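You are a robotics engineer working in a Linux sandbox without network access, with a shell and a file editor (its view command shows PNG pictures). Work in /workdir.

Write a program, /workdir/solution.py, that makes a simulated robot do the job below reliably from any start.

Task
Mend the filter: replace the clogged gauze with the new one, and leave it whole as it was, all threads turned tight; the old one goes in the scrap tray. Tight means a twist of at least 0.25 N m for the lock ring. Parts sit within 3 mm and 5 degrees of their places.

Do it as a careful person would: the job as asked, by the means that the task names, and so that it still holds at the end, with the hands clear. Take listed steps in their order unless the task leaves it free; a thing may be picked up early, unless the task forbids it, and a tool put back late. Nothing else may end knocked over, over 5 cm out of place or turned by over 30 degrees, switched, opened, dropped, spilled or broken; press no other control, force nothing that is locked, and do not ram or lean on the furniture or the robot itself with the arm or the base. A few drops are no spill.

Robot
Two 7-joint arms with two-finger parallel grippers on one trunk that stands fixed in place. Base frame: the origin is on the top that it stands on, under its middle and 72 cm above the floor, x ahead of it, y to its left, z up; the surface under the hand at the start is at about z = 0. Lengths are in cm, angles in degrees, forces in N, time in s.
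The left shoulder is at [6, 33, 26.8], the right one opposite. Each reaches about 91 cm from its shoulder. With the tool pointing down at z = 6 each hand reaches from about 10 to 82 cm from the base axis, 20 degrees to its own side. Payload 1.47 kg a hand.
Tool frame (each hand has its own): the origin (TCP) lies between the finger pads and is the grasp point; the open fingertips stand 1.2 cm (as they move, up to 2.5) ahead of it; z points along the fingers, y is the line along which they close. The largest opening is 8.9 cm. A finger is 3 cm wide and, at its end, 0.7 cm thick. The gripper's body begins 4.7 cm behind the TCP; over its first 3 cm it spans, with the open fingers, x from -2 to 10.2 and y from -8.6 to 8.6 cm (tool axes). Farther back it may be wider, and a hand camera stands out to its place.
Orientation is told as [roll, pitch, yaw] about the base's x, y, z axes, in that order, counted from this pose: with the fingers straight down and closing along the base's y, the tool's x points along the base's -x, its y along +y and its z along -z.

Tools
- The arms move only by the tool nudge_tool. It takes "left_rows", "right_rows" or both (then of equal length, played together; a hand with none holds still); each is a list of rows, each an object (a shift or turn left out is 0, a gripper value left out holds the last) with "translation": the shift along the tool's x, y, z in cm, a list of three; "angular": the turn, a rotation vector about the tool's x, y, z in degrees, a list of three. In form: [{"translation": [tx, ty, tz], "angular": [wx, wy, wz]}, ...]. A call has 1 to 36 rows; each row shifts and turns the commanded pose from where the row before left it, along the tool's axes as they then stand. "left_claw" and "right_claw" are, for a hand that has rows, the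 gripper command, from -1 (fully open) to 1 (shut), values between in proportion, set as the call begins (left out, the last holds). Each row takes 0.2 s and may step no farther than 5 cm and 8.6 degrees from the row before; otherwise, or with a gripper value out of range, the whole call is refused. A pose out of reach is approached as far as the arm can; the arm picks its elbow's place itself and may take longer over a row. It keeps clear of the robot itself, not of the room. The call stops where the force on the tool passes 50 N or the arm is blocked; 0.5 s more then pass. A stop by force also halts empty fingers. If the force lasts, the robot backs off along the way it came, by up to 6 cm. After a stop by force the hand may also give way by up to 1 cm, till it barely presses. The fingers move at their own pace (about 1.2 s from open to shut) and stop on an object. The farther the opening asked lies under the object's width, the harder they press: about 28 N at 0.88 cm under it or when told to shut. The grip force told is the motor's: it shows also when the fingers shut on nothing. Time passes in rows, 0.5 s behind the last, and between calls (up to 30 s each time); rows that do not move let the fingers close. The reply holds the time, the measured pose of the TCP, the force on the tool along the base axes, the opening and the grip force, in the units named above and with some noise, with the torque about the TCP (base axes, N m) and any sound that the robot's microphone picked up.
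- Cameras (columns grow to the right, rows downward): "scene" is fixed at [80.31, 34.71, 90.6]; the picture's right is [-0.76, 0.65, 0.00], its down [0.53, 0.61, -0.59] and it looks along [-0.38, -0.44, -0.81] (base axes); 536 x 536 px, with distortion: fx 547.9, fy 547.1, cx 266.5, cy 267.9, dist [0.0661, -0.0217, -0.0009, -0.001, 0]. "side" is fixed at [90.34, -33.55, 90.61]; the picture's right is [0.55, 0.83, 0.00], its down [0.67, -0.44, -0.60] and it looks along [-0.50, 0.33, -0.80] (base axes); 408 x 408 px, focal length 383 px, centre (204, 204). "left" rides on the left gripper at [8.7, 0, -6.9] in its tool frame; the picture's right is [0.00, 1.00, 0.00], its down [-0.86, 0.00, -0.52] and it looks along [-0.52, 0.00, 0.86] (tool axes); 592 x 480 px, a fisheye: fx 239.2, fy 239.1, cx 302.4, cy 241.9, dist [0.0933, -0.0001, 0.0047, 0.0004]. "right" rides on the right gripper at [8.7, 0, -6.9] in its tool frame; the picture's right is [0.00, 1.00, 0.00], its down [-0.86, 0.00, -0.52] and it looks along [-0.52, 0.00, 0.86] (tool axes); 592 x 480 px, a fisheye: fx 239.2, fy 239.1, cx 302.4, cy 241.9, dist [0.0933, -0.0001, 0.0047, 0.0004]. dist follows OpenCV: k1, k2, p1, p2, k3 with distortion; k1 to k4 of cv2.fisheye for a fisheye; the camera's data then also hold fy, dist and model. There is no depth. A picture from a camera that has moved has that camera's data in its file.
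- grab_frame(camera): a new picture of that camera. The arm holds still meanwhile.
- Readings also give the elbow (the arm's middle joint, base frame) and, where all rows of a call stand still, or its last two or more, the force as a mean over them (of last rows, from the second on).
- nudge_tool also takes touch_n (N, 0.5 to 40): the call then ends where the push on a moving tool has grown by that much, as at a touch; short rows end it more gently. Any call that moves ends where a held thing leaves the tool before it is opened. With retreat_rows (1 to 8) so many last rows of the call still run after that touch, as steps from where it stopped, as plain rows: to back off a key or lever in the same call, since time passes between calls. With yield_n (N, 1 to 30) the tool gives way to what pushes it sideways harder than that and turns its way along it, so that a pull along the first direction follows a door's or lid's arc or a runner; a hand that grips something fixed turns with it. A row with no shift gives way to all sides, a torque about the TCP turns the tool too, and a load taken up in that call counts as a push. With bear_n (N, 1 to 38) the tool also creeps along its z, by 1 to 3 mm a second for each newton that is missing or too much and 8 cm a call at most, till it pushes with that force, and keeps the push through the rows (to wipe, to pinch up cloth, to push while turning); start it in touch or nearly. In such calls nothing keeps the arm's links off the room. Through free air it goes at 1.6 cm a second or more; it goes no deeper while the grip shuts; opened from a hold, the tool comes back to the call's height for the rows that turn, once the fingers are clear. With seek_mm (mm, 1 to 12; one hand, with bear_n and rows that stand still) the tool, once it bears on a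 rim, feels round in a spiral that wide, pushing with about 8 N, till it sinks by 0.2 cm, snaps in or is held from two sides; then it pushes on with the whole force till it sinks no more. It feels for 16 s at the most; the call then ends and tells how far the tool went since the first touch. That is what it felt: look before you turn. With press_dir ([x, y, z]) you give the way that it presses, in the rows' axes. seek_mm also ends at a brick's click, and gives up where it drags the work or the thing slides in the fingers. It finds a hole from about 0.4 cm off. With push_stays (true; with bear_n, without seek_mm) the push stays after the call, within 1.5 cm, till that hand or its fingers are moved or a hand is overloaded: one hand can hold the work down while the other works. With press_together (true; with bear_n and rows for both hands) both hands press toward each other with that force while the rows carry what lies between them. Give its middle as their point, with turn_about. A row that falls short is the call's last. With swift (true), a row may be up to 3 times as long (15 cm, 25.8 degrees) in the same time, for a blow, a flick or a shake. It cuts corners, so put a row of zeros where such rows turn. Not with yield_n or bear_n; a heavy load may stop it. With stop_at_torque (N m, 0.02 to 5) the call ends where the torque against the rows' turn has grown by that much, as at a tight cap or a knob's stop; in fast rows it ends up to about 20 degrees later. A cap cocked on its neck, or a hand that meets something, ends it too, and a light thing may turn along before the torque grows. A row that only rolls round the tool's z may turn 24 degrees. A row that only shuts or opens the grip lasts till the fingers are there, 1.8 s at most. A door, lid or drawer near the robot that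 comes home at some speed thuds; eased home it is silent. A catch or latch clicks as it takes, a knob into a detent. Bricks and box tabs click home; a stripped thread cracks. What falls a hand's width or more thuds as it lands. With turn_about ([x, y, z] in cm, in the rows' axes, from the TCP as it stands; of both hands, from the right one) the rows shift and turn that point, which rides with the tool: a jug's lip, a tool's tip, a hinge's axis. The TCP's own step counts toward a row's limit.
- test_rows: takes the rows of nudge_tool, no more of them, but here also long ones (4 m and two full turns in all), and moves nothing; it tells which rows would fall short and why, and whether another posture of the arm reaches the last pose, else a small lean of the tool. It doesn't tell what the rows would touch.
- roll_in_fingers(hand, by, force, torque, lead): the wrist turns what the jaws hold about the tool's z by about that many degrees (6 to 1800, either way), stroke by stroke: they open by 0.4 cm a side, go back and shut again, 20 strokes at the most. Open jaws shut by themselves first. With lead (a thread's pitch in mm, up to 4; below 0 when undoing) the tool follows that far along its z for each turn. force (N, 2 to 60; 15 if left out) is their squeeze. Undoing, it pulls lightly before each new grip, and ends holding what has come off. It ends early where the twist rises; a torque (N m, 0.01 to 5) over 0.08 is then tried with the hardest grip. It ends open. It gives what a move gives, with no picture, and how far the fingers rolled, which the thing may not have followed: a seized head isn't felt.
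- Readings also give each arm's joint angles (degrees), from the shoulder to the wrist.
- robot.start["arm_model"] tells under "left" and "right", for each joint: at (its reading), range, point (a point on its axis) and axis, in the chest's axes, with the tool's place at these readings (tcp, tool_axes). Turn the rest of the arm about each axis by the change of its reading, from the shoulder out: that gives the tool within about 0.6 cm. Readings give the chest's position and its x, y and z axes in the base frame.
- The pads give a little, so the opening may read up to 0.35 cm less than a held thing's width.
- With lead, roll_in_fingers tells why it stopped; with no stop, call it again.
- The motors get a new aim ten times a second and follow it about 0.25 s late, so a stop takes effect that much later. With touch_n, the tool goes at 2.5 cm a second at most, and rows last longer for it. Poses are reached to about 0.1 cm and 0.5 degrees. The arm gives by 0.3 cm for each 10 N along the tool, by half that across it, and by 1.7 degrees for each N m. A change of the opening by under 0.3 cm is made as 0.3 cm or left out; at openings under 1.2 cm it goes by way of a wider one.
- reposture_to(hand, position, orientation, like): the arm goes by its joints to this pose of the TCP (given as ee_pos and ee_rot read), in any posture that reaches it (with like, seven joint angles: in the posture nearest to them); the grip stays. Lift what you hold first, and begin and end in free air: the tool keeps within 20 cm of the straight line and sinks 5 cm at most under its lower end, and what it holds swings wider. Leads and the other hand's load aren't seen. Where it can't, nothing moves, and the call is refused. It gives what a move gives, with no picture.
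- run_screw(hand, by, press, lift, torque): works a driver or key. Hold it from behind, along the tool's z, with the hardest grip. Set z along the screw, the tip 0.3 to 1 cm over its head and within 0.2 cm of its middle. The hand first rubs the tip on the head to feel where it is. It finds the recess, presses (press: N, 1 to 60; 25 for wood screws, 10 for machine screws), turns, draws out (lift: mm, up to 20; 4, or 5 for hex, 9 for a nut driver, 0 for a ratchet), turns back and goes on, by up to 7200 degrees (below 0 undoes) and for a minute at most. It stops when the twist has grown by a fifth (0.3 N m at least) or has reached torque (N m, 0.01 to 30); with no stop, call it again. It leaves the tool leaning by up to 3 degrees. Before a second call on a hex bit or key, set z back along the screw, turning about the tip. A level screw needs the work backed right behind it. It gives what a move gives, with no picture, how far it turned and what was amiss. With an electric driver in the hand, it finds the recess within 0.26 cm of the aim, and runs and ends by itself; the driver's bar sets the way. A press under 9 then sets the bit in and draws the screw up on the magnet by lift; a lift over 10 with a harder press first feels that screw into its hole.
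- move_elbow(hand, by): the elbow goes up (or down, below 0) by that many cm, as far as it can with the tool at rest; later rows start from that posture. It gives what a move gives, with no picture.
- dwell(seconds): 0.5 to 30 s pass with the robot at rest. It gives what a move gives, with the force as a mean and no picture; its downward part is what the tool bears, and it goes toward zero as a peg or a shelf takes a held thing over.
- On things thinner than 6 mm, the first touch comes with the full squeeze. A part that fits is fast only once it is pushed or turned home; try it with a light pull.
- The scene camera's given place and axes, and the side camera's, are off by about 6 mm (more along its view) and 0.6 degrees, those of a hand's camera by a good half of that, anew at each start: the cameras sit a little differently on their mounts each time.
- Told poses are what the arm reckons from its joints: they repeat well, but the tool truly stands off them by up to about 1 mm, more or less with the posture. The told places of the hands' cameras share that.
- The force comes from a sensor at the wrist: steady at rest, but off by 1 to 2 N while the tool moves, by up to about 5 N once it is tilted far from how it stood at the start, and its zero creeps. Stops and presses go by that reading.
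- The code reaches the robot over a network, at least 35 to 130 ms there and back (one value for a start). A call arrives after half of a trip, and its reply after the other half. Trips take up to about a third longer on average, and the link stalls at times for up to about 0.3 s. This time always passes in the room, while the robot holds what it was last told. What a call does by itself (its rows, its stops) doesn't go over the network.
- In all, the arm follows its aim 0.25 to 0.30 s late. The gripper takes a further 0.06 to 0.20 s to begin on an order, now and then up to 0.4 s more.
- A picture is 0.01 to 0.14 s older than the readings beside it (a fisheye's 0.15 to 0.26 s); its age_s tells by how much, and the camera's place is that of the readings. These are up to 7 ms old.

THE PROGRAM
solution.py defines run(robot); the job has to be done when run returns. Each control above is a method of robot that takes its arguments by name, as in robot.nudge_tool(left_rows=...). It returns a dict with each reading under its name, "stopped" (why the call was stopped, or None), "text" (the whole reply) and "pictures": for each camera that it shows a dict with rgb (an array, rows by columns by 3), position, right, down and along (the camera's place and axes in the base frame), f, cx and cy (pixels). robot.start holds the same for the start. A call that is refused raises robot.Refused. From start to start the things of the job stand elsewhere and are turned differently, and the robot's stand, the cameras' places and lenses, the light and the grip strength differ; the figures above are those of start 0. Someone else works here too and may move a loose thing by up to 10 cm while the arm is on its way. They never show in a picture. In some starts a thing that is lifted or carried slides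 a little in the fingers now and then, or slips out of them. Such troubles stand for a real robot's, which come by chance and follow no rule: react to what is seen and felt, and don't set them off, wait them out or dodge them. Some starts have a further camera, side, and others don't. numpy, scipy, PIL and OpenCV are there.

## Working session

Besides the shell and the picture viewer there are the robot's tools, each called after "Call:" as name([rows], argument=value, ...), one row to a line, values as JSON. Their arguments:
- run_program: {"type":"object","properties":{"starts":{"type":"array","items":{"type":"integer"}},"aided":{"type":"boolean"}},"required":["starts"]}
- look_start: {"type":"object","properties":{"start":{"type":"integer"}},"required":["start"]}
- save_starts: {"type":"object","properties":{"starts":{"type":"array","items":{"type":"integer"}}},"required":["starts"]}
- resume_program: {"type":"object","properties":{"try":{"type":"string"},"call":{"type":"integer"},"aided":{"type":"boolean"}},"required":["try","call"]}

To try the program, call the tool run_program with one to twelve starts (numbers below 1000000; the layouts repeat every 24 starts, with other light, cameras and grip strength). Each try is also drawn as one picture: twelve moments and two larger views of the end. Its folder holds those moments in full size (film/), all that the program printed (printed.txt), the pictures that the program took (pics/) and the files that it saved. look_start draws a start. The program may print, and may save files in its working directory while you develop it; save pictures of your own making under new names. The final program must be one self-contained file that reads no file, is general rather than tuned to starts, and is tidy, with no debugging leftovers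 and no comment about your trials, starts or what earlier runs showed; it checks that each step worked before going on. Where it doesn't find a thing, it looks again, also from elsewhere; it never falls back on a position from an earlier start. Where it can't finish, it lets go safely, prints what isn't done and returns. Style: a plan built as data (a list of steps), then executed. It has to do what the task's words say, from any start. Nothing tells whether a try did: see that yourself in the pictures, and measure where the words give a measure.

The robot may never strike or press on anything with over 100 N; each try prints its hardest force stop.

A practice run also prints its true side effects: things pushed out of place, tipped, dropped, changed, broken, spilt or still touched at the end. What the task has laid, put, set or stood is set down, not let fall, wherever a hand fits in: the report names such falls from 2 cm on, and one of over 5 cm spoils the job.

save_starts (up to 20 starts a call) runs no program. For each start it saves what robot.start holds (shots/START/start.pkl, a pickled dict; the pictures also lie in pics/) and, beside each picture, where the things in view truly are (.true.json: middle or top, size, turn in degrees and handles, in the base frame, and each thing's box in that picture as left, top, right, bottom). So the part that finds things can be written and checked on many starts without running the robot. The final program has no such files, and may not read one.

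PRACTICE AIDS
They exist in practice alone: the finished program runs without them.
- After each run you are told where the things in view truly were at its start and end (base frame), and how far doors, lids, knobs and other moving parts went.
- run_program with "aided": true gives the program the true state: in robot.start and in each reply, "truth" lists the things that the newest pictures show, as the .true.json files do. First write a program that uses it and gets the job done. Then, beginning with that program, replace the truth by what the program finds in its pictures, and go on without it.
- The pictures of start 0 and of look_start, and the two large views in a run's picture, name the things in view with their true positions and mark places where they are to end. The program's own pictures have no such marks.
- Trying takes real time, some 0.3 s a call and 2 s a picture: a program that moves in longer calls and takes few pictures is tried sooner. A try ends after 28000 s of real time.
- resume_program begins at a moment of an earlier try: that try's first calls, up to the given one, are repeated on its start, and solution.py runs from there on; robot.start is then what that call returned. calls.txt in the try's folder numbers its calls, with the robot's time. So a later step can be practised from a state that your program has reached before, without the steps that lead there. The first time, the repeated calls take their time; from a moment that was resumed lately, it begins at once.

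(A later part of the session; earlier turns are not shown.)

```bash
cd /workdir && cat solution.py | head -700
```

```text
"""Replace the clogged gauze of the sludge filter. Lengths are in cm, angles in degrees."""
from collections import namedtuple
from contextlib import suppress
from itertools import chain, cycle, islice

import cv2
import numpy as np
from scipy import ndimage, optimize
from scipy.spatial.transform import Rotation

HANDS = ("left", "right")
TOOL_DOWN = np.diag([-1.0, 1.0, -1.0])
UP = np.array([0.0, 0.0, 1.0])


class Trouble(Exception):
    """A step cannot be done."""


class Slip(Trouble):
    """A held part has left the fingers."""


# ---------------------------------------------------------------- the robot's body

# Capsules (end, end, radius). Links: of the right arm stretched upright, from its shoulder.
LINK_SHAPES = [
    [((0, 0, -25), (0, 0, -13), 4.8), ((-6, 0, -23), (-6, 0, -23), 3.0)],
    [((0, 0, -9), (0, -1.5, 0), 5.2), ((0, 7.2, 0), (0, 7.2, 0), 5.2)],
    [((0, 7.2, 5.5), (0, 7.2, 11), 5.2), ((0, 0, 11), (0, 0, 16), 4.8)],
    [((0, 0, 20), (1, 2, 27), 4.4), ((5.3, 3, 29.3), (5.3, -2, 29.3), 4.6)],
    [((5.3, -6, 29.3), (-2.5, -6, 38), 4.5), ((-2.5, -1.5, 38), (-2.5, 0, 47), 4.5)],
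    [((-2.5, -1, 51), (-2.5, -3.5, 63.5), 3.8)],
    [((-2.5, 1, 63.5), (-10.1, 1, 63.5), 4.2), ((-10.1, 0, 68.5), (-10.1, 0, 68.5), 4.2)],
]
MAST_SHAPE = [((0, 0, 1.5), (0, 0, 1.5), 5.4), ((-9, 0, 8), (5.5, 0, 8), 3.3),
              ((0, 0, 10), (-15.5, 0, 66), 2.2), ((-15.5, 0, 66), (-15.5, 0, 80), 2.2),
              ((-13.5, -3, 82), (-13.5, 3, 82), 4.5)]


def hand_shape(width):
    """The gripper with its camera in the tool frame, at an opening."""
    shape = [((0, 0, -16), (0, 0, -16), 3.9), ((0, -1.8, -12), (0, 1.8, -12), 3.3),
             ((0, -2.4, -7.6), (0, 2.4, -7.6), 3.1), ((-3.4, 0, -10.5), (-3.4, 0, -10.5), 2.6),
             ((8.6, 0, -7.7), (8.6, 0, -7.7), 2.0), ((5.3, 0, -10.3), (5.3, 0, -10.3), 1.3)]
    for side in (-1, 1):
        knuckle, finger = side * (width / 2 + 2.8), side * (width / 2 + 0.4)
        shape += [((0, knuckle, -5.8), (0, knuckle, -5.8), 1.6), ((0, finger, -3), (0, finger, -1.2), 1.5)]
        shape += [((x, finger, 0.6), (x, finger, 1.6), 0.8) for x in (-0.8, 0.8)]
    return shape


def balls_of(capsules):
    """Rows (x, y, z, radius) of balls that fill capsules."""
    rows = []
    for a, b, radius in capsules:
        count = int(np.ceil(np.linalg.norm(np.subtract(b, a)) / (1.3 * radius))) + 1
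        rows += [(*centre, radius) for centre in np.linspace(a, b, count)]
    return np.array(rows, float).reshape(-1, 4)


def turn(axis, degrees):
    """Rotation matrices about a unit axis, one for each angle."""
    angle = np.radians(degrees)[..., None, None]
    cross = np.cross(np.eye(3), axis)
    return np.eye(3) + np.sin(angle) * cross + (1 - np.cos(angle)) * (cross @ cross)


def tipped(azimuth, tilt):
    """The axes of a thing whose top is tipped toward an azimuth."""
    return turn(UP, azimuth) @ turn(np.array([0.0, 1.0, 0.0]), tilt)


def tool_axes(yaw, lean=0.0):
    """The tool's axes with its wrist leaning toward the azimuth yaw (its camera is opposite)."""
    return tipped(yaw, lean) @ TOOL_DOWN


def heading(degrees):
    return np.stack([np.cos(np.radians(degrees)), np.sin(np.radians(degrees))], -1)


def between(values, low, high):
    return (values > low) & (values < high)


def wrapped(degrees):
    return (degrees + 180) % 360 - 180


def at_height(xy, z):
    return np.concatenate([xy, np.full(np.shape(xy)[:-1] + (1,), z, float)], axis=-1)


class Arm:
    """Kinematics and shape of one arm; every method takes a batch of postures."""

    def __init__(self, start, hand):
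        model = start["arm_model"][hand]
        points, axes = np.array(model["point"], float), np.array(model["axis"], float)
        tcp, tool = np.array(model["tcp"], float), np.array(model["tool_axes"], float).T
        axes /= np.linalg.norm(axes, axis=1, keepdims=True)
        for j, reading in enumerate(model["at"]):
            back, pivot = turn(axes[j], -reading), points[j].copy()
            points[j:], axes[j:] = (points[j:] - pivot) @ back.T + pivot, axes[j:] @ back.T
            tcp, tool = back @ (tcp - pivot) + pivot, back @ tool
        chest = np.array(start["chest position"], float)
        self.points, self.axes, self.tcp = points + chest, axes, tcp + chest
        self.tool = Rotation.from_matrix(tool).as_matrix()
        self.low, self.high = np.array(model["range"], float).T
        self.fence = (-180.0, 180.0)  # how far the room lets the first joint turn
        self.mirror = np.sign(axes[0, 2])
        self.link_balls = [balls_of(shape) * (1, self.mirror, 1, 1) + (*self.points[0], 0)
                           for shape in LINK_SHAPES]

    def links(self, q):
        """Rotation and shift of the base and of each link from the upright posture."""
        q = np.atleast_2d(q)
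        rot, shift = np.empty((len(q), 8, 3, 3)), np.zeros((len(q), 8, 3))
        rot[:, 0] = np.eye(3)
        for j, (axis, pivot) in enumerate(zip(self.axes, self.points)):
            rot[:, j + 1] = rot[:, j] @ turn(axis, q[:, j])
            shift[:, j + 1] = shift[:, j] + (rot[:, j] - rot[:, j + 1]) @ pivot
        return rot, shift

    def pose(self, q):
        rot, shift = self.links(q)
        return rot[:, 7] @ self.tcp + shift[:, 7], rot[:, 7] @ self.tool

    def solve(self, q, place, axes, rounds=25):
        """Postures that reach a pose from q by the least joint motion, and which of them do."""
        q = np.array(np.atleast_2d(q), float)
        for _ in range(rounds):
            rot, shift = self.links(q)
            tcp, tool = rot[:, 7] @ self.tcp + shift[:, 7], rot[:, 7] @ self.tool
            twist = Rotation.from_matrix(axes @ tool.transpose(0, 2, 1)).as_rotvec()
            error = np.hstack([place - tcp, 30 * twist])
            size = np.linalg.norm(error, axis=1)
            if size.max() < 0.05:
                break
            spin = np.einsum("njab,jb->nja", rot[:, :7], self.axes)
            lever = tcp[:, None] - np.einsum("njab,jb->nja", rot[:, :7], self.points) - shift[:, :7]
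            jacobian = np.concatenate([np.cross(spin, lever), 30 * spin], axis=2)
            damping = (0.1 + np.minimum(size, 15))[:, None, None] * np.eye(6)
            error *= (15 / np.maximum(size, 15))[:, None]
            step = jacobian @ np.linalg.solve(jacobian.transpose(0, 2, 1) @ jacobian + damping, error[..., None])
            q = np.clip(q + np.degrees(step[..., 0]), self.low, self.high)
        return q, size < 0.2

    def random_postures(self, rng, count):
        """Postures with the elbow up and the tool pointing down."""
        q = rng.uniform((-150, -70, -100, 20, 0, 0, -160), (150, 70, 100, 160, 0, 0, 160), (count, 7))
        down = -self.links(q)[0][:, 4, 2]
        q[:, 4] = self.mirror * np.degrees(np.arctan2(down[:, 1], down[:, 0]))
        q[:, 5] = np.degrees(np.arccos(down[:, 2]))
        return q

    def seeds(self, rng, place, axes):
        """For each pose, a random posture that faces it with the hand rolled as it asks."""
        q = self.random_postures(rng, len(axes))
        now, wanted = (self.pose(q)[0] - self.points[0]), place - self.points[0]
        swing = np.arctan2(wanted[..., 1], wanted[..., 0]) - np.arctan2(now[:, 1], now[:, 0])
        q[:, 0] += self.mirror * np.degrees(swing)
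        roll = self.pose(q)[1].transpose(0, 2, 1) @ axes
        q[:, 6] += self.mirror * np.degrees(np.arctan2(-roll[:, 0, 1], roll[:, 1, 1]))
        return wrapped(q)

    def strain(self, q):
        """How far, in degrees, postures are twisted out of the upright plane through shoulder and tool."""
        out = self.pose(q)[0] - self.points[0]
        aside = q[:, 0] - self.mirror * np.degrees(np.arctan2(out[:, 1], out[:, 0]))
        return np.abs(wrapped(aside)) + np.abs(q[:, 2]) + np.abs(q[:, 4])

    def balls(self, q, hand):
        """Centres, radii and link numbers of the arm's balls; hand holds those of the tool frame."""
        rot, shift = self.links(q)
        groups = self.link_balls + [np.c_[hand[:, :3] @ self.tool.T + self.tcp, hand[:, 3]]]
        centres = [g[:, :3] @ rot[:, j].transpose(0, 2, 1) + shift[:, j, None] for j, g in enumerate(groups)]
        numbers = [np.full(len(g), j) for j, g in enumerate(groups)]
        return np.concatenate(centres, axis=1), np.vstack(groups)[:, 3], np.concatenate(numbers)


def gaps(a, a_radii, b, b_radii):
    """Gaps between two sets of balls."""
    squared = (a * a).sum(-1)[..., None] + (b * b).sum(-1)[..., None, :] - 2 * a @ np.swapaxes(b, -1, -2)
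    return np.sqrt(np.maximum(squared, 0)) - a_radii[:, None] - b_radii


# ---------------------------------------------------------------- the room and ways through it

TABLE_DEPTH = 70.0
LEAFLET_HALF = 21.0
LEAFLET_SECTION = np.array([(-9.7, 0.0), (5.5, 26.5), (9.7, 0.0)])  # front foot, top, back foot
BOARD_HALF = np.array([9.5, 5.0])
TRAY_HALF = np.array([7.0, 5.5])
FOOT_RADIUS = 6.0


def local(points, place):
    """Points in the frame of a place (x, y, turn)."""
    return (points - (place[0], place[1], 0.0)) @ turn(UP, place[2])


def block_distance(points, place, half, height, rounding=0.0):
    """Distance to an upright block on the table, whose outline may be rounded."""
    p = local(points, place)
    outside = np.maximum(np.abs(p[..., :2]) - half, 0)
    flat = np.maximum(np.hypot(outside[..., 0], outside[..., 1]) - rounding, 0)
    return np.hypot(flat, np.maximum(p[..., 2] - height, 0))


def leaflet_distance(points, place):
    p = local(points, place)
    across, inside = np.inf, p[..., 2] > -1
    for a, b in zip(LEAFLET_SECTION, LEAFLET_SECTION[1:]):
        rel, edge = p[..., 1:] - a, b - a
        share = np.clip(rel @ edge / (edge @ edge), 0, 1)
        across = np.minimum(across, np.linalg.norm(rel - share[..., None] * edge, axis=-1))
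        inside &= rel @ (edge[1], -edge[0]) > 0
    return np.hypot(np.where(inside, 0, across), np.maximum(np.abs(p[..., 0]) - LEAFLET_HALF, 0))


class Room:
    """What is known to stand on and around the table."""

    def __init__(self, feet):
        self.feet = np.array(feet)  # x and y of the robot's mast and arms
        self.table = None  # least and greatest x and y
        self.leaflet = None  # x, y, turn
        self.blocks = {}  # name: list of the arguments of block_distance

    def feet_distance(self, points):
        return np.linalg.norm(points[..., None, :2] - self.feet, axis=-1).min(-1) - FOOT_RADIUS

    def things_distance(self, points, ignore=()):
        distance = np.full(points.shape[:-1], np.inf)
        for name, blocks in self.blocks.items():
            if name not in ignore:
                for block in blocks:
                    distance = np.minimum(distance, block_distance(points, *block))
        return distance

    def walls_distance(self, points):
        """Distance to the leaflet, and to the wall along the table's edge behind it."""
        if self.leaflet is None:
            return np.full(points.shape[:-1], np.inf)
        ahead = heading(self.leaflet[2] + 90)[0] > 0
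        back, front = self.table[:, 0]
        wall = front - points[..., 0] if ahead else points[..., 0] - min(back, front - TABLE_DEPTH)
        return np.minimum(leaflet_distance(points, self.leaflet), wall + 1.0)

    def hides(self, eye, points):
        """Which points lie behind the leaflet's face."""
        if self.leaflet is None:
            return np.zeros(points.shape[:-1], bool)
        a, b = local(eye, self.leaflet), local(points, self.leaflet)
        foot, slope = LEAFLET_SECTION[0], LEAFLET_SECTION[1] - LEAFLET_SECTION[0]
        before, after = [(p[..., 1:] - foot) @ (slope[1], -slope[0]) for p in (a, b)]
        hit = a + (b - a) * (before / (before - after + 1e-9))[..., None]
        return ((before * after < 0) & (np.abs(hit[..., 0]) < LEAFLET_HALF + 1)
                & (hit[..., 2] > -1.5) & (hit[..., 2] < LEAFLET_SECTION[1, 1] + 1))


class Space:
    """The postures that are free for one arm while the other stands still.

    near names the things that the hand is meant to come near; without any, it also keeps well over the table."""

    MAST = balls_of(MAST_SHAPE)

    def __init__(self, arm, room, other, hand, near=()):
        self.arm, self.room, self.other, self.hand, self.near = arm, room, other, hand, near

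    def slack(self, q):
        """The room to spare in each posture, beyond a margin for each kind of neighbour."""
        q = np.atleast_2d(q)
        centres, radii, links = self.arm.balls(q, self.hand)
        moving, outer, inner = links > 1, links > 4, links < 3
        c, r = centres[:, moving], radii[moving]
        wrist, wrist_radii = centres[:, outer], radii[outer]
        floor = np.full(len(r), 0.5 if self.near else 4.5)
        floor[-len(self.hand):] -= 9 * bool(self.near) * (self.hand[:, 2] > -4)
        spare = [
            (self.room.walls_distance(c) - r - np.where(links[moving] > 2, 2.0, 1.0)).min(1),
            (self.room.things_distance(c, self.near) - r).min(1) - 0.7,
            (c[..., 2] - r - floor).min(1),
            (gaps(c, r, self.MAST[:, :3], self.MAST[:, 3]).min(2) - np.where(links[moving] > 6, 0.6, 1.2)).min(1),
            gaps(c, r, self.other[:, :3], self.other[:, 3]).min((1, 2)) - 2.6,
            gaps(wrist, wrist_radii, centres[:, inner], radii[inner]).min((1, 2)) - 2.2,
            (np.minimum(q - self.arm.low, self.arm.high - q).min(1) - 4) / 3,
            np.where(between(q[:, 0], *self.arm.fence), np.inf, -9),
            (q[:, 3] - 12) / 3,  # the elbow is not stretched
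            (q[:, 5] - 4) / 3,  # the wrist is not flipped
        ]
        return np.min(spare, axis=0)

    def follow(self, q, poses):
        """Run postures through tool poses as the arm would: the least slack, and the last postures."""
        least = self.slack(q)
        for place, axes in poses:
            q, reached = self.arm.solve(q, place, axes, rounds=8)
            least = np.minimum(least, np.where(reached, self.slack(q), -9))
        return least, q

    def route(self, start, goal, rng, tilt, spare):
        """Postures to pass between two postures with slack to spare and no more than a tilt of the tool, or None."""
        ends = np.array([start, goal])
        at_ends = self.slack(ends) - 0.3
        upright = min(np.cos(np.radians(tilt)), (-self.arm.pose(ends)[1][:, 2, 2]).min() - 0.01)

        def free(a, b):
            q = np.linspace(a, b, int(np.abs(b - a).max() / 3) + 2)
            away = np.abs(q[:, None, :6] - ends[:, :6]).max(2)
            needed = np.minimum((at_ends + 0.06 * away).min(1), spare)
            return (self.slack(q) >= needed).all() and (-self.arm.pose(q)[1][:, 2, 2] >= upright).all()

        if free(start, goal):
            return [goal]
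        samples = self.arm.random_postures(rng, 1200)
        samples = samples[self.slack(samples) > spare]
        trees = [[(start,)], [(goal,)]]
        for count, sample in enumerate(samples):
            grown, other = trees[count % 2], trees[1 - count % 2]
< truncated lines 324-416 >
..., k[1], k[0], 1], slope ** 2)

    def pixels(self, points):
        p = (points - self.eye) @ self.axes
        off = np.hypot(p[..., 0], p[..., 1]) + 1e-9
        scale = self.bent(np.arctan2(off, p[..., 2])) / off
        return (p[..., :2] * scale[..., None] * self.focal + self.centre).astype(np.float32)

    def depth_of(self, balls):
        """How far each fourth pixel sees before it meets the robot; 0 outside a fisheye's circle."""
        rows, columns = np.mgrid[1.5:self.rgb.shape[0]:4, 1.5:self.rgb.shape[1]:4]
        flat = (np.dstack([columns, rows]) - self.centre) / self.focal
        off = np.linalg.norm(flat, axis=2) + 1e-9
        angles = np.linspace(0, self.widest, 200)
        angle = np.interp(off, self.bent(angles), angles)
        rays = np.dstack([flat * (np.sin(angle) / off)[..., None], np.cos(angle)]) @ self.axes.T
        centres = balls[:, :3] - self.eye
        range2 = (centres ** 2).sum(1)
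        apart = range2 > (balls[:, 3] + 1.5) ** 2
        along = rays @ centres[apart].T
        met = (along > 0) & (range2[apart] - along ** 2 < (balls[apart, 3] + 0.4) ** 2)
        depth = np.where(met, along - balls[apart, 3], 1e3).min(2, initial=1e3)
        return np.where(self.fisheye & (off > 1.15), 0, depth).astype(np.float32)

    def sees(self, points):
        """Which points of a grid are in the picture and not behind the robot."""
        depth = cv2.remap(self.depth, (self.pixels(points) - 1.5) / 4, None, cv2.INTER_NEAREST)
        return depth > np.linalg.norm(points - self.eye, axis=-1)

    def shows(self, colour, points):
        """How far the picture has a colour where it shows the points of a grid."""
        mask = COLOURS[colour](*np.moveaxis(self.tone, 2, 0)).astype(np.float32)
        return cv2.remap(mask, self.pixels(points), None, cv2.INTER_LINEAR)

    def edge_strength(self, points, tangents, blur):
        """How clearly the picture has an edge along the tangent at each point of a grid, up to 1."""
        at = self.pixels(points)
        along = self.pixels(points + 0.05 * tangents) - at
        along *= blur / (np.linalg.norm(along, axis=-1, keepdims=True) + 1e-9)
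        shades = cv2.GaussianBlur(self.shades, (0, 0), 0.8 * blur)
        strengths = []
        for way in (along[..., ::-1] * np.float32((1, -1)), along):
            before, after = [cv2.remap(shades, at + side * way, None, cv2.INTER_CUBIC) for side in (-1, 1)]
            change = np.linalg.norm(after - before, axis=-1)
            strengths.append(change / (change + 0.2))
        return strengths[0] - strengths[1]


def grid(low, high, step, z=0.0):
    x, y = np.meshgrid(np.arange(low[0], high[0], step), np.arange(low[1], high[1], step), indexing="ij")
    return np.dstack([x, y, np.full_like(x, z)])


def share_of(view, colour, place, half, z):
    """How much of a level rectangle at a place (x, y, turn) shows a colour."""
    points = grid(np.negative(half), half, 0.5, z) @ turn(UP, place[2]).T + (place[0], place[1], 0)
    return (view.shows(colour, points) * view.sees(points)).mean()


def find_table(views):
    """The least and greatest x and y of the green top that the robot stands on."""
    points = grid((-80.0, -120.0), (110.0, 120.0), 1.0)
    votes = [(v.shows("table", points) > 0.5, v.sees(points) & (np.linalg.norm(points - v.eye, axis=2) < 2 * v.eye[2]))
             for v in views]
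    green = sum(g & s for g, s in votes) > 0.3 * sum(s for _, s in votes)
    labels, _ = ndimage.label(ndimage.binary_opening(green, np.ones((3, 3))))
    sizes = np.bincount(labels[np.linalg.norm(points, axis=2) < 45], minlength=labels.max() + 1)
    sizes[0] = 0
    top = points[sizes[labels] > 0.1 * sizes.max()][:, :2]
    return np.percentile(top, (0.3, 99.7), axis=0)


def find_leaflet(views, table):
    """The leaflet's place (x, y, turn) whose outline best covers what hides the table, or None."""
    points = grid(table[0], table[1], 1.0)
    green = [v.shows("table", points) * v.sees(points) for v in views]
    evidence = [(v.sees(points) - 2.5 * g).astype(np.float32) for v, g in zip(views, green)]
    corners = np.array([(x, *yz) for x in (-LEAFLET_HALF, LEAFLET_HALF) for yz in LEAFLET_SECTION])

    def fit(place):
        solid, total = corners @ turn(UP, place[2]).T + (place[0], place[1], 0), 0.0
        for view, weights in zip(views, evidence):
            stretch = view.eye[2] / np.maximum(view.eye[2] - solid[:, 2:], 2)
            cast = (view.eye + (solid - view.eye) * stretch)[:, :2] - table[0]
            outline = cv2.convexHull(np.round(cast[:, ::-1] * 16).astype(np.int32))
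            total += weights[cv2.fillConvexPoly(np.zeros(weights.shape, np.uint8), outline, 1, shift=4) > 0].sum()
        return total

    bare, tries = np.max(green, axis=0), []
    for angle in np.arange(0.0, 180.0, 12.0):
        foot = block_distance(grid((-24.0, -24.0), (25.0, 25.0), 1.0), (0, 0, angle), (LEAFLET_HALF, 9.0), 1) == 0
        share = cv2.filter2D(np.pad(bare, 24, constant_values=1), -1, foot / foot.sum())[24:-24, 24:-24]
        tries += [(x, y, angle + flip) for x, y, _ in points[::3, ::3][share[::3, ::3] < 0.2] for flip in (0, 180)]
    if not tries:
        return None
    fits = []
    for place in sorted(tries, key=fit)[-6:]:
        simplex = np.vstack([place, place + np.diag([2.0, 2.0, 6.0])])
        fits.append(optimize.minimize(lambda p: -fit(p), place, method="Nelder-Mead",
                                      options={"initial_simplex": simplex, "xatol": 0.1, "fatol": 2}))
    best = min(fits, key=lambda f: f.fun)
    return best.x if -best.fun > 700 else None


def match(views, room, points, step, slices, angle=0.0):
    """For each grid point, how well the views show a thing there, up to 1.

    A slice is (colour, height, half sizes, rounding): a level outline that has the colour inside
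    and lacks it in a band around."""
    offsets = grid((-12.0, -12.0), (12.01, 12.01), step)
    total, weight = 0.0, 0.0
    for view in views:
        score, known = 0.0, 1.0
        for colour, z, half, rounding in slices:
            apart = block_distance(offsets, (0, 0, angle), half, 1, rounding)
            inner, band = [k / k.sum() for k in (apart == 0, between(apart, 0.6, 2.0))]
            level = points + z * UP
            seen = (view.sees(level) & ~room.hides(view.eye, level)).astype(np.float32)
            shown = view.shows(colour, level) * seen
            share = cv2.filter2D(seen, -1, inner)
            score += (cv2.filter2D(shown, -1, inner) / np.maximum(share, 0.3) - cv2.filter2D(shown, -1, band))
            known *= share
        trust = known * np.minimum(1, view.focal[0] / np.linalg.norm(points - view.eye, axis=2) / 6)
        total, weight = total + trust * score / len(slices), weight + trust
    return total / (weight + 0.3)


def find_thing(views, room, name, low, high, doubted=(), lost=False):
    """The best match (x, y, turn) in an area where nothing else is known to stand, or None.

    A match at a doubted spot gives way to others; a lost part may have fallen over."""
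    needed, slices = LOOKS[name]
    size = max(np.min(half) + rounding for _, _, half, rounding in slices)
    step, angles = (0.5, [0.0]) if size < 4 else (1.0, np.arange(0.0, 180.0, 10.0))
    points = grid(np.maximum(low, room.table[0] + 3), np.minimum(high, room.table[1] - 3), step)
    if not points.size:
        return None
    vacant = ((room.things_distance(points, (name,)) > 1) & (room.walls_distance(points) > 1)
              & (room.feet_distance(points) > size))
    scores = np.array([match(views, room, points, step, slices, angle) for angle in angles])
    if lost:
        scores = np.maximum(scores, match(views, room, points, step, FALLEN_LOOKS[name]))
    good = vacant & (scores > needed)
    if not good.any():
        return None
    scores -= sum(0.3 * (np.linalg.norm(points[..., :2] - xy, axis=2) < 3) for xy in doubted)
    angle, *cell = np.argwhere(good)[scores[good].argmax()]
    return np.r_[points[tuple(cell)][:2], angles[angle]]


def find_board_turn(views, room, xy):
    """How the board under the filter at a spot is turned."""
    points, slices = grid(xy - 13, xy + 13.5, 1.0), [("other", 1.2, BOARD_HALF - 0.3, 0)]
    return max(np.arange(0.0, 180.0, 5.0), key=lambda angle: match(views, room, points, 1.0, slices, angle)[13, 13])


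def fit_mount(sightings):
    """The camera mount under which (view, point) pairs of one spot agree best, and the spots that they give."""
    def spots(mount):
        found = []
        for view, point in sightings:
            eye, axes = mounted(view.told, mount)
            ray = axes @ view.axes.T @ (point - view.eye)
            found.append((eye + ray * (point[2] - eye[2]) / ray[2])[:2])
        return np.array(found)

    def misfit(mount):
        found = spots(mount)
        return np.r_[(found - found.mean(0)).ravel() / 0.04, mount / (0.25, 0.25, 0.45, 0.35, 0.35, 0.35)]

    mount = optimize.least_squares(misfit, np.zeros(6)).x
    return mount, spots(mount)


# Round things as cylinders (radius, top, bottom), from the middle of their top; a hole's rim has no length.
SHAPES = {
    "knob": [(1.06, 0, -1.75)],
    "canister": [(0.56, 0, 0), (2.13, -0.1, -6.6)],
    "baffle": [(1.02, 0, 0), (1.51, 0, -1.05)],
    "gauze": [(1.17, 0, 0), (1.42, 0, -5.6)],
    "stand": [(0.6, 0, 0), (2.4, 0, -3.0)],
}

# Parts on the bare table: for each tilt that one can rest at, the height of its middle and its cylinders
# from there. The lock ring slides along the canister.
RESTS = {
    "knob": {tilt: (z, [(1.15, 3.05, 1.35), (0.45, 1.35, -3.05)]) for tilt, z in ((0, 3.05), (81, 1.0))},
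    "gauze": {tilt: (z, [(1.17, 2.9, 2.9), (1.42, 2.9, -2.9), (1.17, -2.9, -2.9)])
              for tilt, z in ((0, 2.9), (90, 1.45))},
    "baffle": {0: (0.9, [(1.02, 0.9, 0.9), (1.53, 0.9, -0.15)]),
               90: (1.56, [(1.02, 0.9, 0.9), (1.55, 0.9, -0.15), (1.1, -0.15, -0.9)]),
               180: (0.9, [(0.85, -0.9, -0.9), (1.53, 0.9, -0.15)])},
    "canister": {tilt: (z, [(0.56, 3.9, 3.9), (2.14, 3.9, -3.6), (2.48, -3.6, -3.9), (2.93, ring, ring - 2.3)])
                 for tilt, z, ring in ((0, 3.9, -1.6), (97, 2.65, -2.7), (98, 2.7, -2.0), (99, 2.75, -1.3),
                                       (101, 2.8, -0.6), (90, 2.9, 0.1), (86, 2.8, 0.8))},
}
Rest = namedtuple("Rest", "fit middle azimuth tilt")


def outline(shape, eye):
    """Points and tangents of the edges of a shape that an eye sees, all in the shape's frame."""
    facing, distance = np.degrees(np.arctan2(eye[1], eye[0])), np.hypot(eye[0], eye[1])
    edges = []
    for radius, top, bottom in shape:
        half = np.degrees(np.arccos(min(radius / distance, 1)))
        edges += [(angle, radius, top, 1) for angle in np.arange(0, 360, 6)]
        if bottom < top:
            shown = half if eye[2] > bottom else 180
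            edges += [(facing + angle, radius, bottom, 1) for angle in np.arange(-shown, shown, 9)]
        if half > 0:
            edges += [(facing + side * half, radius, z, 0) for side in (-1, 1) for z in np.arange(bottom, top, 0.3)]
    angle, radius, z, rim = np.array(edges, float).T
    points = np.c_[radius[:, None] * heading(angle), z]
    tangents = np.c_[rim[:, None] * heading(angle + 90), 1 - rim]
    rays = points + np.linspace(0.01, 0.6, 60)[:, None, None] * (eye - points)
    hidden = sum(between(rays[..., 2], bottom, top) & (np.hypot(rays[..., 0], rays[..., 1]) < radius - 0.02)
                 for radius, top, bottom in shape).any(0)
    return points[~hidden], tangents[~hidden]


def best_shift(views, solid, place, axes, span, step, blur):
    """The level shift of a solid that fits some views best: that fit, up to 1, and its place."""
    places, fits = place + grid((-span, -span), (span + 1e-6, span + 1e-6), step).reshape(-1, 3), 0.0
    for view in views:
        points, tangents = outline(solid, (view.eye - place) @ axes)
        fits += view.edge_strength(places[:, None] + points @ axes.T, tangents @ axes.T, blur).mean(1) / len(views)
    return fits.max(), places[fits.argmax()]


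def fit_upright(view, shape, top, reach):
    """How well an upright shape near a place fits a view, and where the middle of its top is then."""
    for span, step, blur in ((reach, 0.12, 1.6), (0.36, 0.06, 1.0), (0.1, 0.02, 0.8)):
        fit, top = best_shift([view], SHAPES[shape], top, np.eye(3), span, step, blur)
    return fit, top


def fit_rest(views, shape, xy, tilt):
    """The best fit of a part that rests on the table near a spot at a tilt, which may point any way."""
    z, solid = RESTS[shape][tilt]
    middle, azimuth = at_height(xy, z), 0.0
    for span, step, blur, swings in ((4.5, 0.3, 3.0, range(0, 360, 10)), (0.48, 0.12, 1.6, range(-9, 10, 3)),
                                     (0.16, 0.04, 1.0, range(-2, 3))):
        fits = {azimuth + swing: best_shift(views, solid, middle, tipped(azimuth + swing, tilt), span, step, blur)
                for swing in (swings if tilt % 180 else [0])}
        azimuth, (_, middle) = max(fits.items(), key=lambda item: item[1][0])
    fit = np.mean([best_shift([view], solid, middle, tipped(azimuth, tilt), 0.24, 0.04, 1.0)[0] for view in views])
    return Rest(fit, middle, azimuth, tilt)

# ---------------------------------------------------------------- moving

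# script gives, for an array of options, the tool's poses from the work backward to where it begins;
# shape is the hand's meanwhile, near names what it is meant to come near, liking favours options,
# needed is the least slack that will do.
Work = namedtuple("Work", "hand script options shape near liking needed", defaults=((), 0.0, -0.7))
Stance = namedtuple("Stance", "score slack option posture")
YAWS = np.arange(-180.0, 180.0, 15.0)


def other_hand(hand):
    return HANDS[1 - HANDS.index(hand)]


class Driver:
    """The robot, with its last readings, its commanded poses and what it knows of the room."""

    def __init__(self, robot):
        self.robot, self.reply, self.rng = robot, robot.start, np.random.default_rng(0)
        self.arms = {hand: Arm(robot.start, hand) for hand in HANDS}
        self.room = Room([(0.0, 0.0)] + [arm.points[0, :2] for arm in self.arms.values()])
        self.aim = {hand: self.pose(hand) for hand in HANDS}
        self.load = {hand: [] for hand in HANDS}  # capsules of what each hand holds
        self.eyes, self.mounts = {}, {}  # each hand camera's told place in the tool frame, and how it is off
        self.homes, self.parked = {}, set()
        self.troubles = 0  # with this step; after one, chance has a say among stances that are nearly as good

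    def read(self, hand, name):
        return np.array(self.reply[f"{hand}_{name}"], float)

    def posture(self, hand):
        return self.read(hand, "joint angles")

    def pose(self, hand):
        rotation = Rotation.from_euler("xyz", self.read(hand, "ee_rot"), degrees=True)
        return self.read(hand, "ee_pos"), rotation.as_matrix() @ TOOL_DOWN
```

```bash
cd /workdir && sed -n 700,1150p solution.py
```

```text
    def hand_balls(self, hand):
        return balls_of(hand_shape(self.read(hand, "width")) + self.load[hand])

    def balls(self, hand, posture=None):
        centres, radii, _ = self.arms[hand].balls(self.posture(hand) if posture is None else posture,
                                                  self.hand_balls(hand))
        return np.c_[centres[0], radii]

    def look(self, camera):
        self.rest()
        return self.view(camera, self.robot.grab_frame(camera=camera)["pictures"][camera])

    def view(self, camera, picture):
        if camera in HANDS:
            place, axes = self.pose(camera)
            eye = self.eyes.setdefault(camera, (picture["position"] - place) @ axes)
            picture = {**picture, "position": place + axes @ eye}
        balls = np.vstack([Space.MAST] + [self.balls(hand) for hand in HANDS])
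        return View(picture, balls, self.mounts.get(camera, np.zeros(6)))

    def hear(self, reply):
        """Take the readings of a reply; returns why the call was stopped, if it was."""
        self.reply = reply
        for hand in HANDS:
            if self.load[hand] and self.read(hand, "finger_force") < 4:
                self.load[hand], self.aim[hand] = [], self.pose(hand)
                raise Slip(f"the part has slipped from the {hand} hand")
        return reply["stopped"]

    def rest(self):
        self.hear(self.robot.dwell(seconds=0.5))

    def nudge(self, hand, rows, **options):
        return self.hear(self.robot.nudge_tool(**{f"{hand}_rows": rows}, **options))

    def grip(self, hand, width):
        """Drive the fingers to an opening; returns the opening that they reach."""
        self.nudge(hand, [{}, {}], **{f"{hand}_claw": float(np.clip(1 - width / 4.45, -1, 1))})
        return self.read(hand, "width")

    def release(self, hand, width):
        self.load[hand] = []
        self.grip(hand, width)

    def glide(self, hand, poses, **options):
        """Go through poses, one in each row; returns why it stopped short."""
        rows = [{"translation": ((b - a) @ axes).tolist(),
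                 "angular": Rotation.from_matrix(axes.T @ then).as_rotvec(degrees=True).tolist()}
                for (a, axes), (b, then) in zip([self.aim[hand]] + poses, poses)]
        self.aim[hand] = poses[-1]
        for first in range(0, len(rows), 36):
            stopped = self.nudge(hand, rows[first:first + 36], **options)
            if stopped:
                self.aim[hand] = self.pose(hand)
                return stopped
        return None

    def move(self, hand, place, axes, step=3.0, turn_step=8.0, **options):
        """Go straight to a pose, in rows of at most step and turn_step; returns why it stopped short."""
        start, now = self.aim[hand]
        twist = Rotation.from_matrix(now.T @ axes).as_rotvec(degrees=True)
        count = int(max(np.linalg.norm(place - start) / step, np.linalg.norm(twist) / turn_step)) + 1
        poses = [(start + share * (place - start), now @ Rotation.from_rotvec(share * twist, degrees=True).as_matrix())
                 for share in np.linspace(0, 1, count + 1)[1:]]
        return self.glide(hand, poses, **options)

    def settle(self, hand, place, axes, within=0.05):
        """Go to a pose in free air and take out what is left of the error."""
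        for _ in range(5):
            stopped = self.move(hand, place, axes)
            self.rest()
            self.aim[hand] = at, now = self.pose(hand)
            if stopped or np.abs(at - place).max() < within and np.abs(now - axes).max() < 0.012:
                break
        if np.linalg.norm(at - place) > 0.5:
            raise Trouble(f"the {hand} hand does not get to {place.round(1)}")

    def roll(self, hand, yaw, **options):
        """Turn a tool that points down by an angle about the upright; returns why it stopped short."""
        count = int(abs(yaw) / 12) + 1
        stopped = self.nudge(hand, [{"angular": [0, 0, -yaw / count]}] * count, **options)
        self.aim[hand] = self.pose(hand)
        return stopped

    def fence_in(self):
        """Find how far each shoulder can turn before it meets the leaflet."""
        for hand, arm in self.arms.items():
            now, swings = self.posture(hand)[0], np.arange(-180.0, 181.0, 2.0)
            centres, radii, links = arm.balls(np.outer(swings, np.eye(7)[0]), self.hand_balls(hand))
            clearance = (self.room.walls_distance(centres) - radii)[:, links == 1].min(1)
            blocked = swings[clearance < min(1.0, np.interp(now, swings, clearance) - 0.3)]
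            arm.fence = blocked[blocked < now].max(initial=-180), blocked[blocked > now].min(initial=180)

    def choose_homes(self, xy):
        """Choose the postures to rest in: the hands high up, turned outward and away from the work at a spot."""
        q = np.array([(first, 15, third, 100, 0, 65, 0)
                      for first in range(-160, 110, 10) for third in range(-135, 91, 15)], float)
        for hand, arm in self.arms.items():
            shape = balls_of(hand_shape(8.9))
            centres, radii, _ = arm.balls(q, shape)
            away = (np.linalg.norm(centres[..., :2] - xy, axis=2) - radii).min(1)
            slack = Space(arm, self.room, Space.MAST, shape).slack(q)
            awkward = np.abs(q[:, 0] + q[:, 2] + 80) / 30 + np.abs(q[:, 2]) / 100
            self.homes[hand] = q[np.argmax(np.minimum(slack, 4) + np.minimum(away, 11) - awkward)]

    def park(self, hand):
        if hand not in self.parked:
            if not self.travel(hand, self.homes[hand]):
                raise Trouble(f"the {hand} arm finds no way aside")
            self.parked.add(hand)

    def space(self, work):
        idle = other_hand(work.hand)
        parked = self.balls(idle, self.homes[idle])
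        return Space(self.arms[work.hand], self.room, parked, balls_of(work.shape), work.near)

    def stance(self, work, seed=0):
        """The option and the posture to begin in that give most room for a work with least strain."""
        arm, space, repeats = self.arms[work.hand], self.space(work), 300 // len(work.options) + 4
        options = np.concatenate([work.options] * repeats)
        liking = np.tile(work.liking + (self.troubles > 0) * self.rng.random(len(work.options)), repeats)
        poses = [(np.broadcast_to(place, (len(options), 3)), axes) for place, axes in work.script(options)]
        first, reached = arm.solve(arm.seeds(np.random.default_rng(seed), *poses[0]), *poses[0])
        slack = np.where(reached, space.slack(first), -9)
        kept = np.argsort(-slack)[:max(np.sum(slack > work.needed - 0.3), 1)]
        least, q = space.follow(first[kept], [(place[kept], axes[kept]) for place, axes in poses[1:]])
        least = np.minimum(least, slack[kept])
        effort = np.abs(q - self.posture(work.hand)) @ (1, 1, 1, 1, 1, 1, 0.4)
        score = (np.minimum(least, 2.5) + 2 * np.minimum(least - 0.5, 0) + liking[kept]
                 - 0.001 * effort - 0.005 * arm.strain(q))
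        best = score.argmax()
        return Stance(score[best], least[best], options[kept[best]], q[best])

    def slack_ahead(self, work, option):
        """The least room for a work from the posture that the arm is in."""
        poses = work.script(np.array([option]))[::-1]
        return self.space(work).follow(self.posture(work.hand)[None], poses)[0][0]

    def take(self, work):
        """Bring a hand to where a work begins, with the other one parked; returns the option chosen, or None."""
        self.park(other_hand(work.hand))
        for _ in range(2):
            for seed in (0, *self.rng.integers(1, 10 ** 6, 2)):
                stance = self.stance(work, seed)
                if (stance.slack > work.needed and self.travel(work.hand, stance.posture)
                        and self.slack_ahead(work, stance.option) > min(stance.slack, 0.5) - 0.6):
                    return stance.option
        return None

    def travel(self, hand, goal):
        """Go through free air to the tool pose of a posture; tells whether the arm got there."""
        arm = self.arms[hand]
        self.parked.discard(hand)
        for spare in (1.5, 1.5, 0.8, 0.3):
            space = Space(arm, self.room, self.balls(other_hand(hand)), self.hand_balls(hand))
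            way = space.route(self.posture(hand), goal, self.rng, 40 if self.load[hand] else 60, spare)
            if way is not None:
                all(self.swing(hand, posture) for posture in way)
            place, axes = arm.pose(goal)
            if np.abs(self.pose(hand)[0] - place).max() < 1 and np.abs(self.pose(hand)[1] - axes).max() < 0.05:
                return True
        return False

    def swing(self, hand, goal):
        """Go straight by the joints, in short swings; tells whether the arm kept to that way."""
        arm, start = self.arms[hand], self.posture(hand)
        for q in np.linspace(start, goal, int(np.abs(goal - start)[:6].max() / 45) + 2)[1:]:
            place, axes = arm.pose(q)
            angles = Rotation.from_matrix(axes[0] @ TOOL_DOWN).as_euler("xyz", degrees=True)
            try:
                stopped = self.hear(self.robot.reposture_to(hand=hand, position=place[0].tolist(),
                                                            orientation=angles.tolist(), like=q.tolist()))
            except self.robot.Refused:
                return False
            self.aim[hand] = self.pose(hand)
            if stopped or np.abs(self.balls(hand) - self.balls(hand, q)).max() > 6:
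                return False
        return True


# ---------------------------------------------------------------- the job

# width: where it is gripped; bite: how far the fingertips reach below its top; radius and length: of its
# outline as it hangs in the hand; seat: the height of its top in the filter; play: how far over its seat it
# may be felt to bear and yet be in; pull: the force that it may take to come free.
Part = namedtuple("Part", "name shape width bite radius length seat play pull")
ROD = Part("magnet rod", "knob", 2.38, 1.55, 1.2, 6.1, 16.9, 1.3, 5)
CANISTER = Part("canister", "canister", 4.32, 3.55, 3.0, 9.0, 15.2, 1.9, 12)
BAFFLE = Part("flow baffle", "baffle", 3.14, 1.55, 1.6, 1.8, 13.9, 0.35, 5)
OLD_GAUZE = Part("clogged gauze", "gauze", 2.88, 2.75, 1.5, 5.8, 12.8, 0.7, 5)
NEW_GAUZE = OLD_GAUZE._replace(name="new gauze")

# The places that take parts: the height and the shape of their mouth, their floor, and the blocks that they fill.
MOUTHS = {"filter": (8.2, None), "stand": (3.0, "stand"), "tray": (0.4, None)}
FLOORS = {"stand": 0.5, "tray": 0.4}
FIXTURES = {"filter": [(0, 8.2, 2.8), (BOARD_HALF, 1.5), ((8.0, 0.0), 6.0, 1.8)],
            "stand": [(0, 3.0, 2.4)], "tray": [(TRAY_HALF, 2.5)]}
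RING_WIDTH, RING_SWING, RING_RUN = 5.9, 20, 1250
RING_FREE, RING_TIGHT = 0.2, 0.45  # N m
FINGERTIP, SQUEEZE = 2.4, 0.7
LEANS = (0.0, 20.0, -25.0, 45.0, 55.0)
LOOSEN, TIGHTEN = 1, -1
GOOD_FIT = 0.3

# lean: of the tool while the part is upright; top: the middle of the part's top in the tool frame;
# tilt: how far the part is tipped away from the wrist where it is taken or left.
Hold = namedtuple("Hold", "hand part lean top tilt", defaults=(0,))


def hold_on(hand, part, lean):
    """The hold that takes an upright part with the lowest corner of the pads."""
    slant = np.sin(np.radians(lean))
    depth = part.bite - 1.5 * abs(slant) * (1 - abs(slant))
    return Hold(hand, part, lean, depth * tool_axes(0.0, lean)[2] + (-1.5 * slant, 0, FINGERTIP))


def fallen_holds(hand, part, tilt):
    """Holds on a fallen part, each with the tilt at which it can be set down: a quarter turn less, or the same."""
    if tilt == 180:
        return [(Hold(hand, part, -115.0, (-1.1, 0, FINGERTIP) - 0.55 * tool_axes(0.0, 65.0)[2], -180), -90)]
    holds = []
    for lean in (65.0, 78.0, 90.0, 110.0, -90.0, -70.0):
        signed = tilt if lean > 0 else -tilt
        axis, up = tool_axes(0.0, lean)[2], tool_axes(0.0, lean - signed)[2]
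        top = (0, 0, FINGERTIP) + (1.05 - 1.5 * abs(up[0])) * up + min(part.bite - 1.45, 1.4) * axis
        holds.append((Hold(hand, part, lean, top, signed), 0 if 0 < lean < 90 else signed))
    return holds


def opening(hold):
    """How far the fingers open round a part; less for a fallen one, which may lie close to something."""
    return hold.part.width + (1.2 if hold.tilt else 2.2)


def load_of(hold):
    """The held part as a capsule in the tool frame."""
    part, down = hold.part, -tool_axes(0.0, hold.lean)[2]
    depths = min(part.radius, part.length / 2), max(part.length - 0.7 * part.radius, part.length / 2)
    return [(*(hold.top + down * depth for depth in depths), part.radius + 0.2)]


def top_at(part, place, tilt=0):
    """The height of the middle of a part's top at a place."""
    half, middle = RESTS[part.shape][0][0], RESTS[part.shape][abs(tilt)][0]
    return part.seat if place == "filter" else FLOORS.get(place, 0) + middle + half * heading(tilt)[0]


def rise(part):
    """How far a part is lifted straight up."""
    return 9.0 - FINGERTIP + part.bite


def held_pose(hold, xy, top, yaw):
    """The tool's pose that has the top of the held part at a spot."""
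    axes = tool_axes(yaw, hold.lean - hold.tilt)
    return at_height(xy, top) - axes @ hold.top, axes


def look_pose(xy, z, yaw, lean=0.0, aside=0.0):
    """The tool's pose at a height from which its camera looks at a spot."""
    aside = aside + np.maximum(10 * np.sin(np.radians(lean)), 0)
    return at_height(xy + aside[..., None] * heading(yaw), z), tool_axes(yaw, lean)


def ring_pose(xy, azimuth, back=0.0, lift=0.0):
    """The tool's pose that holds the lock ring from the side."""
    axes = tool_axes(azimuth, 45.0)
    return at_height(xy + back * heading(azimuth), 7.7 + lift) - 0.3 * axes[..., 0] - axes[..., 2], axes


def sweep(xy, yaw, turns):
    """The tool's poses as its fingertips on the lock ring go from each of some turns to the next."""
    angles = [a for ends in zip(turns, turns[1:]) for a in np.linspace(*ends, int(np.ptp(ends) / 30), endpoint=False)]
    return [(at_height(xy, 10.8), tool_axes(yaw + angle)) for angle in angles + [turns[-1]]]


def part_poses(hold, xy, top, yaw):
    """The tool's pose for a held part as a function of its lift, offset and twist from a place."""
    return lambda lift, offset=0.0, twist=0.0: held_pose(hold, xy + offset, top + lift, yaw + twist)


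def glance_pose(hold, xy, top, yaw):
    """The tool's pose from which its camera sees a place past the held part."""
    return look_pose(xy, top + 9, yaw, hold.lean - hold.tilt, 1.5 * hold.part.radius)


def spiral():
    """Small offsets and twists in the order in which they are tried."""
    rings = [radius * heading(np.arange(count) * 360 / count)
             for radius, count in ((0.0, 1), (0.13, 6), (0.26, 10), (0.4, 14))]
    return zip(np.vstack(rings), cycle((0.0, 7.0, -7.0)))


class Job:
    def __init__(self, robot):
        self.drv = Driver(robot)
        self.room = self.drv.room
        self.views = [self.drv.view(camera, picture) for camera, picture in robot.start["pictures"].items()]
        self.cameras = list(robot.start["pictures"])
        self.places = {}  # the filter, the stand, the tray and each part's spot on the table: x, y, turn
        self.axis = {}  # the filter's axis as each hand finds it
        self.doubted = {name: [] for name in LOOKS}  # spots where a thing was looked for in vain
        # The place of each part; None while it is held or lost.
        self.where = {**dict.fromkeys((OLD_GAUZE, BAFFLE, CANISTER, ROD), "filter"), NEW_GAUZE: NEW_GAUZE.name}
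        self.hold = self.origin = self.last_hand = None  # the last hold, and where it took its part from

    # ------------------------------------------------------------ finding things

    def furnish(self):
        """Tell the room what stands where."""
        blocks = {name: [(place, *block) for block in FIXTURES[name]]
                  for name, place in self.places.items() if name in FIXTURES}
        for part, name in self.where.items():
            if name in self.places:
                blocks.setdefault(name, []).append((self.places[name], 0, top_at(part, name), part.radius))
        self.room.blocks = blocks

    def set_place(self, name, xy, angle=None):
        self.places[name] = np.r_[xy[:2], self.places[name][2] if angle is None else angle]
        self.furnish()

    def set_part(self, part, place):
        self.where[part] = place
        self.furnish()

    def survey(self):
        """Look over the table from above and note what stands where."""
        for hand in HANDS * 2 + (None,):
            self.room.table = find_table(self.views)
            self.room.leaflet = find_leaflet(self.views, self.room.table)
            self.drv.fence_in()
            if hand:
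                self.look_around(hand, self.views, *self.room.table)
        self.search("filter", self.views, *self.room.table)
        self.turn_board(self.views)
        self.drv.choose_homes(self.places["filter"][:2])
        for name in ("tray", "stand", NEW_GAUZE.name):
            self.search(name, self.views, *self.room.table)

    def turn_board(self, views):
        xy = self.places["filter"][:2]
        self.set_place("filter", xy, find_board_turn(views, self.room, xy))

    def look_around(self, hand, views, low, high):
        """Add a picture from high up of the part of an area that some views show least."""
        drv, arm = self.drv, self.drv.arms[hand]
        points = grid(np.maximum(low, self.room.table[0]) + 2, np.minimum(high, self.room.table[1]), 4.0)
        known = sum((v.sees(points) & ~self.room.hides(v.eye, points)) * (np.linalg.norm(points - v.eye, axis=2) < 65)
                    for v in views).ravel()
        q = arm.random_postures(drv.rng, 3000)
        place, axes = arm.pose(q)
        slack = Space(arm, self.room, drv.balls(other_hand(hand)), drv.hand_balls(hand)).slack(q)
        good = (slack > 4) & between(place[:, 2], 32, 48) & (np.abs(q[:, [2, 4]]).max(1) < 50)
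        if good.any():
            q, place, axes = q[good], place[good], axes[good]
            rays = points.reshape(-1, 3) - (place + axes @ (8.7, 0, -6.9))[:, None]
            ranges = np.linalg.norm(rays, axis=2)
            shown = (np.einsum("nij,nj->ni", rays, axes @ (-0.3, 0, 0.95)) > 0.72 * ranges) & (ranges < 65)
            effort = np.abs(q - drv.posture(hand))[:, :6].sum(1)
            drv.travel(hand, q[(shown @ 0.3 ** known / len(known) - effort / 5000).argmax()])
            views.append(drv.look(hand))

    def search(self, name, views, low, high):
        """Find a thing in an area, with more views if these do not show it."""
        for hand in HANDS * 3:
            place = find_thing(views, self.room, name, low, high, self.doubted[name])
            if place is not None:
                return self.set_place(name, place, place[2])
            self.look_around(hand, views, low, high)
        raise Trouble(f"the {name} is not found")

    def find_again(self, name):
        """Find a thing near where it was last or else anywhere, from new pictures alone."""
        views, xy = [self.drv.look(camera) for camera in self.cameras], self.places[name][:2]
        try:
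            self.search(name, views, xy - 20, xy + 20)
        except Trouble:
            self.search(name, views, *self.room.table)

    def circle(self, hand, name, z):
        """Yield close views of a place from ever other sides."""
        options = np.array([(yaw, lean) for yaw in YAWS[::2] for lean in (0.0, 25.0)])
        apart = np.full(len(options), 180.0)
        self.drv.grip(hand, 6.0)
        for height in (10, 6, 13, 7, 10, 8, 12):
            xy = self.places[name][:2]
            option = self.drv.take(Work(hand, lambda o: [look_pose(xy, z + height, o[:, 0], o[:, 1])], options,
                                        hand_shape(6.0), liking=apart / 50 - options[:, 1] / 20))
            if option is not None:
                apart = np.minimum(apart, np.abs(wrapped(options[:, 0] - option[0])))
                yield self.drv.look(hand)

    def calibrate(self):
        """Learn how each hand's camera sits on its mount, from views of the rod's knob from several sides."""
        drv, views = self.drv, []
        for hand in sorted(set(HANDS) - set(drv.mounts)):
            sightings = []
            for view in self.circle(hand, "filter", ROD.seat):
                views.append(view)
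                xy = self.places["filter"][:2]
                fit, top = fit_upright(view, ROD.shape, at_height(xy, ROD.seat), 3.0)
                if fit > GOOD_FIT:
                    sightings.append((view, top))
                    self.set_place("filter", top)
                elif not self.axis and not sightings:
                    self.search("filter", views, xy - 16, xy + 16)
                if len(sightings) == 5:
                    break
            if len(sightings) >= 4:
                mount, spots = fit_mount(sightings)
                if np.ptp(spots, axis=0).max() > 0.25:
                    raise Trouble(f"the {hand} camera's views of the knob do not agree")
                drv.mounts[hand], self.axis[hand], self.last_hand = mount, spots.mean(0), hand
                self.set_place("filter", self.axis[hand])
        if not drv.mounts:
            raise Trouble("no hand sees the knob")
        self.turn_board(self.views + views)

    def stack(self, place):
        """The heights and the shapes of what is at a place, from the top down to its mouth."""
        tops = [(top_at(part, place), part.shape) for part, at in self.where.items() if at == place]
        return sorted(tops, reverse=True) + [MOUTHS.get(place, (0.0, None))]

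    def measure(self, hand, view, place):
        """Where a hand's close view shows the topmost thing at a place to be, or None."""
        xy, stack = self.places[place][:2], self.stack(place)
        if place == "tray":
            found = find_thing([view], self.room, place, xy - 16, xy + 16)
            if found is None or len(stack) > 1 and share_of(view, "rust", found, TRAY_HALF, 1.5) < 0.004:
                return None
            return found[:2]
        fits = [fit_upright(view, shape, at_height(xy, z), 0.48 if place == "filter" else 3.0)
                for z, shape in stack[:1 + (place == "filter")] if shape]
        if fits:
            return fits[0][1][:2] if fits[0][0] >= max(GOOD_FIT, fits[-1][0]) else None
        if place == "filter":
            return self.axis[hand]
        return xy if share_of(view, "other", self.places[place], (3.0, 3.0), 0.0) < 0.2 else None

    def visit(self, place, work_at):
        """Bring a hand to where a work at a place begins; returns the option chosen and the measured spot."""
        for _ in range(4):
            work, expected = work_at(self.places[place][:2]), self.places[place][:2]
            option = self.drv.take(work)
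            if option is None:
                self.doubt(place)
                raise Trouble(f"the {work.hand} arm has no room at the {place}")
            found = self.measure(work.hand, self.drv.look(work.hand), place)
            if found is None:
                self.doubt(place)
```

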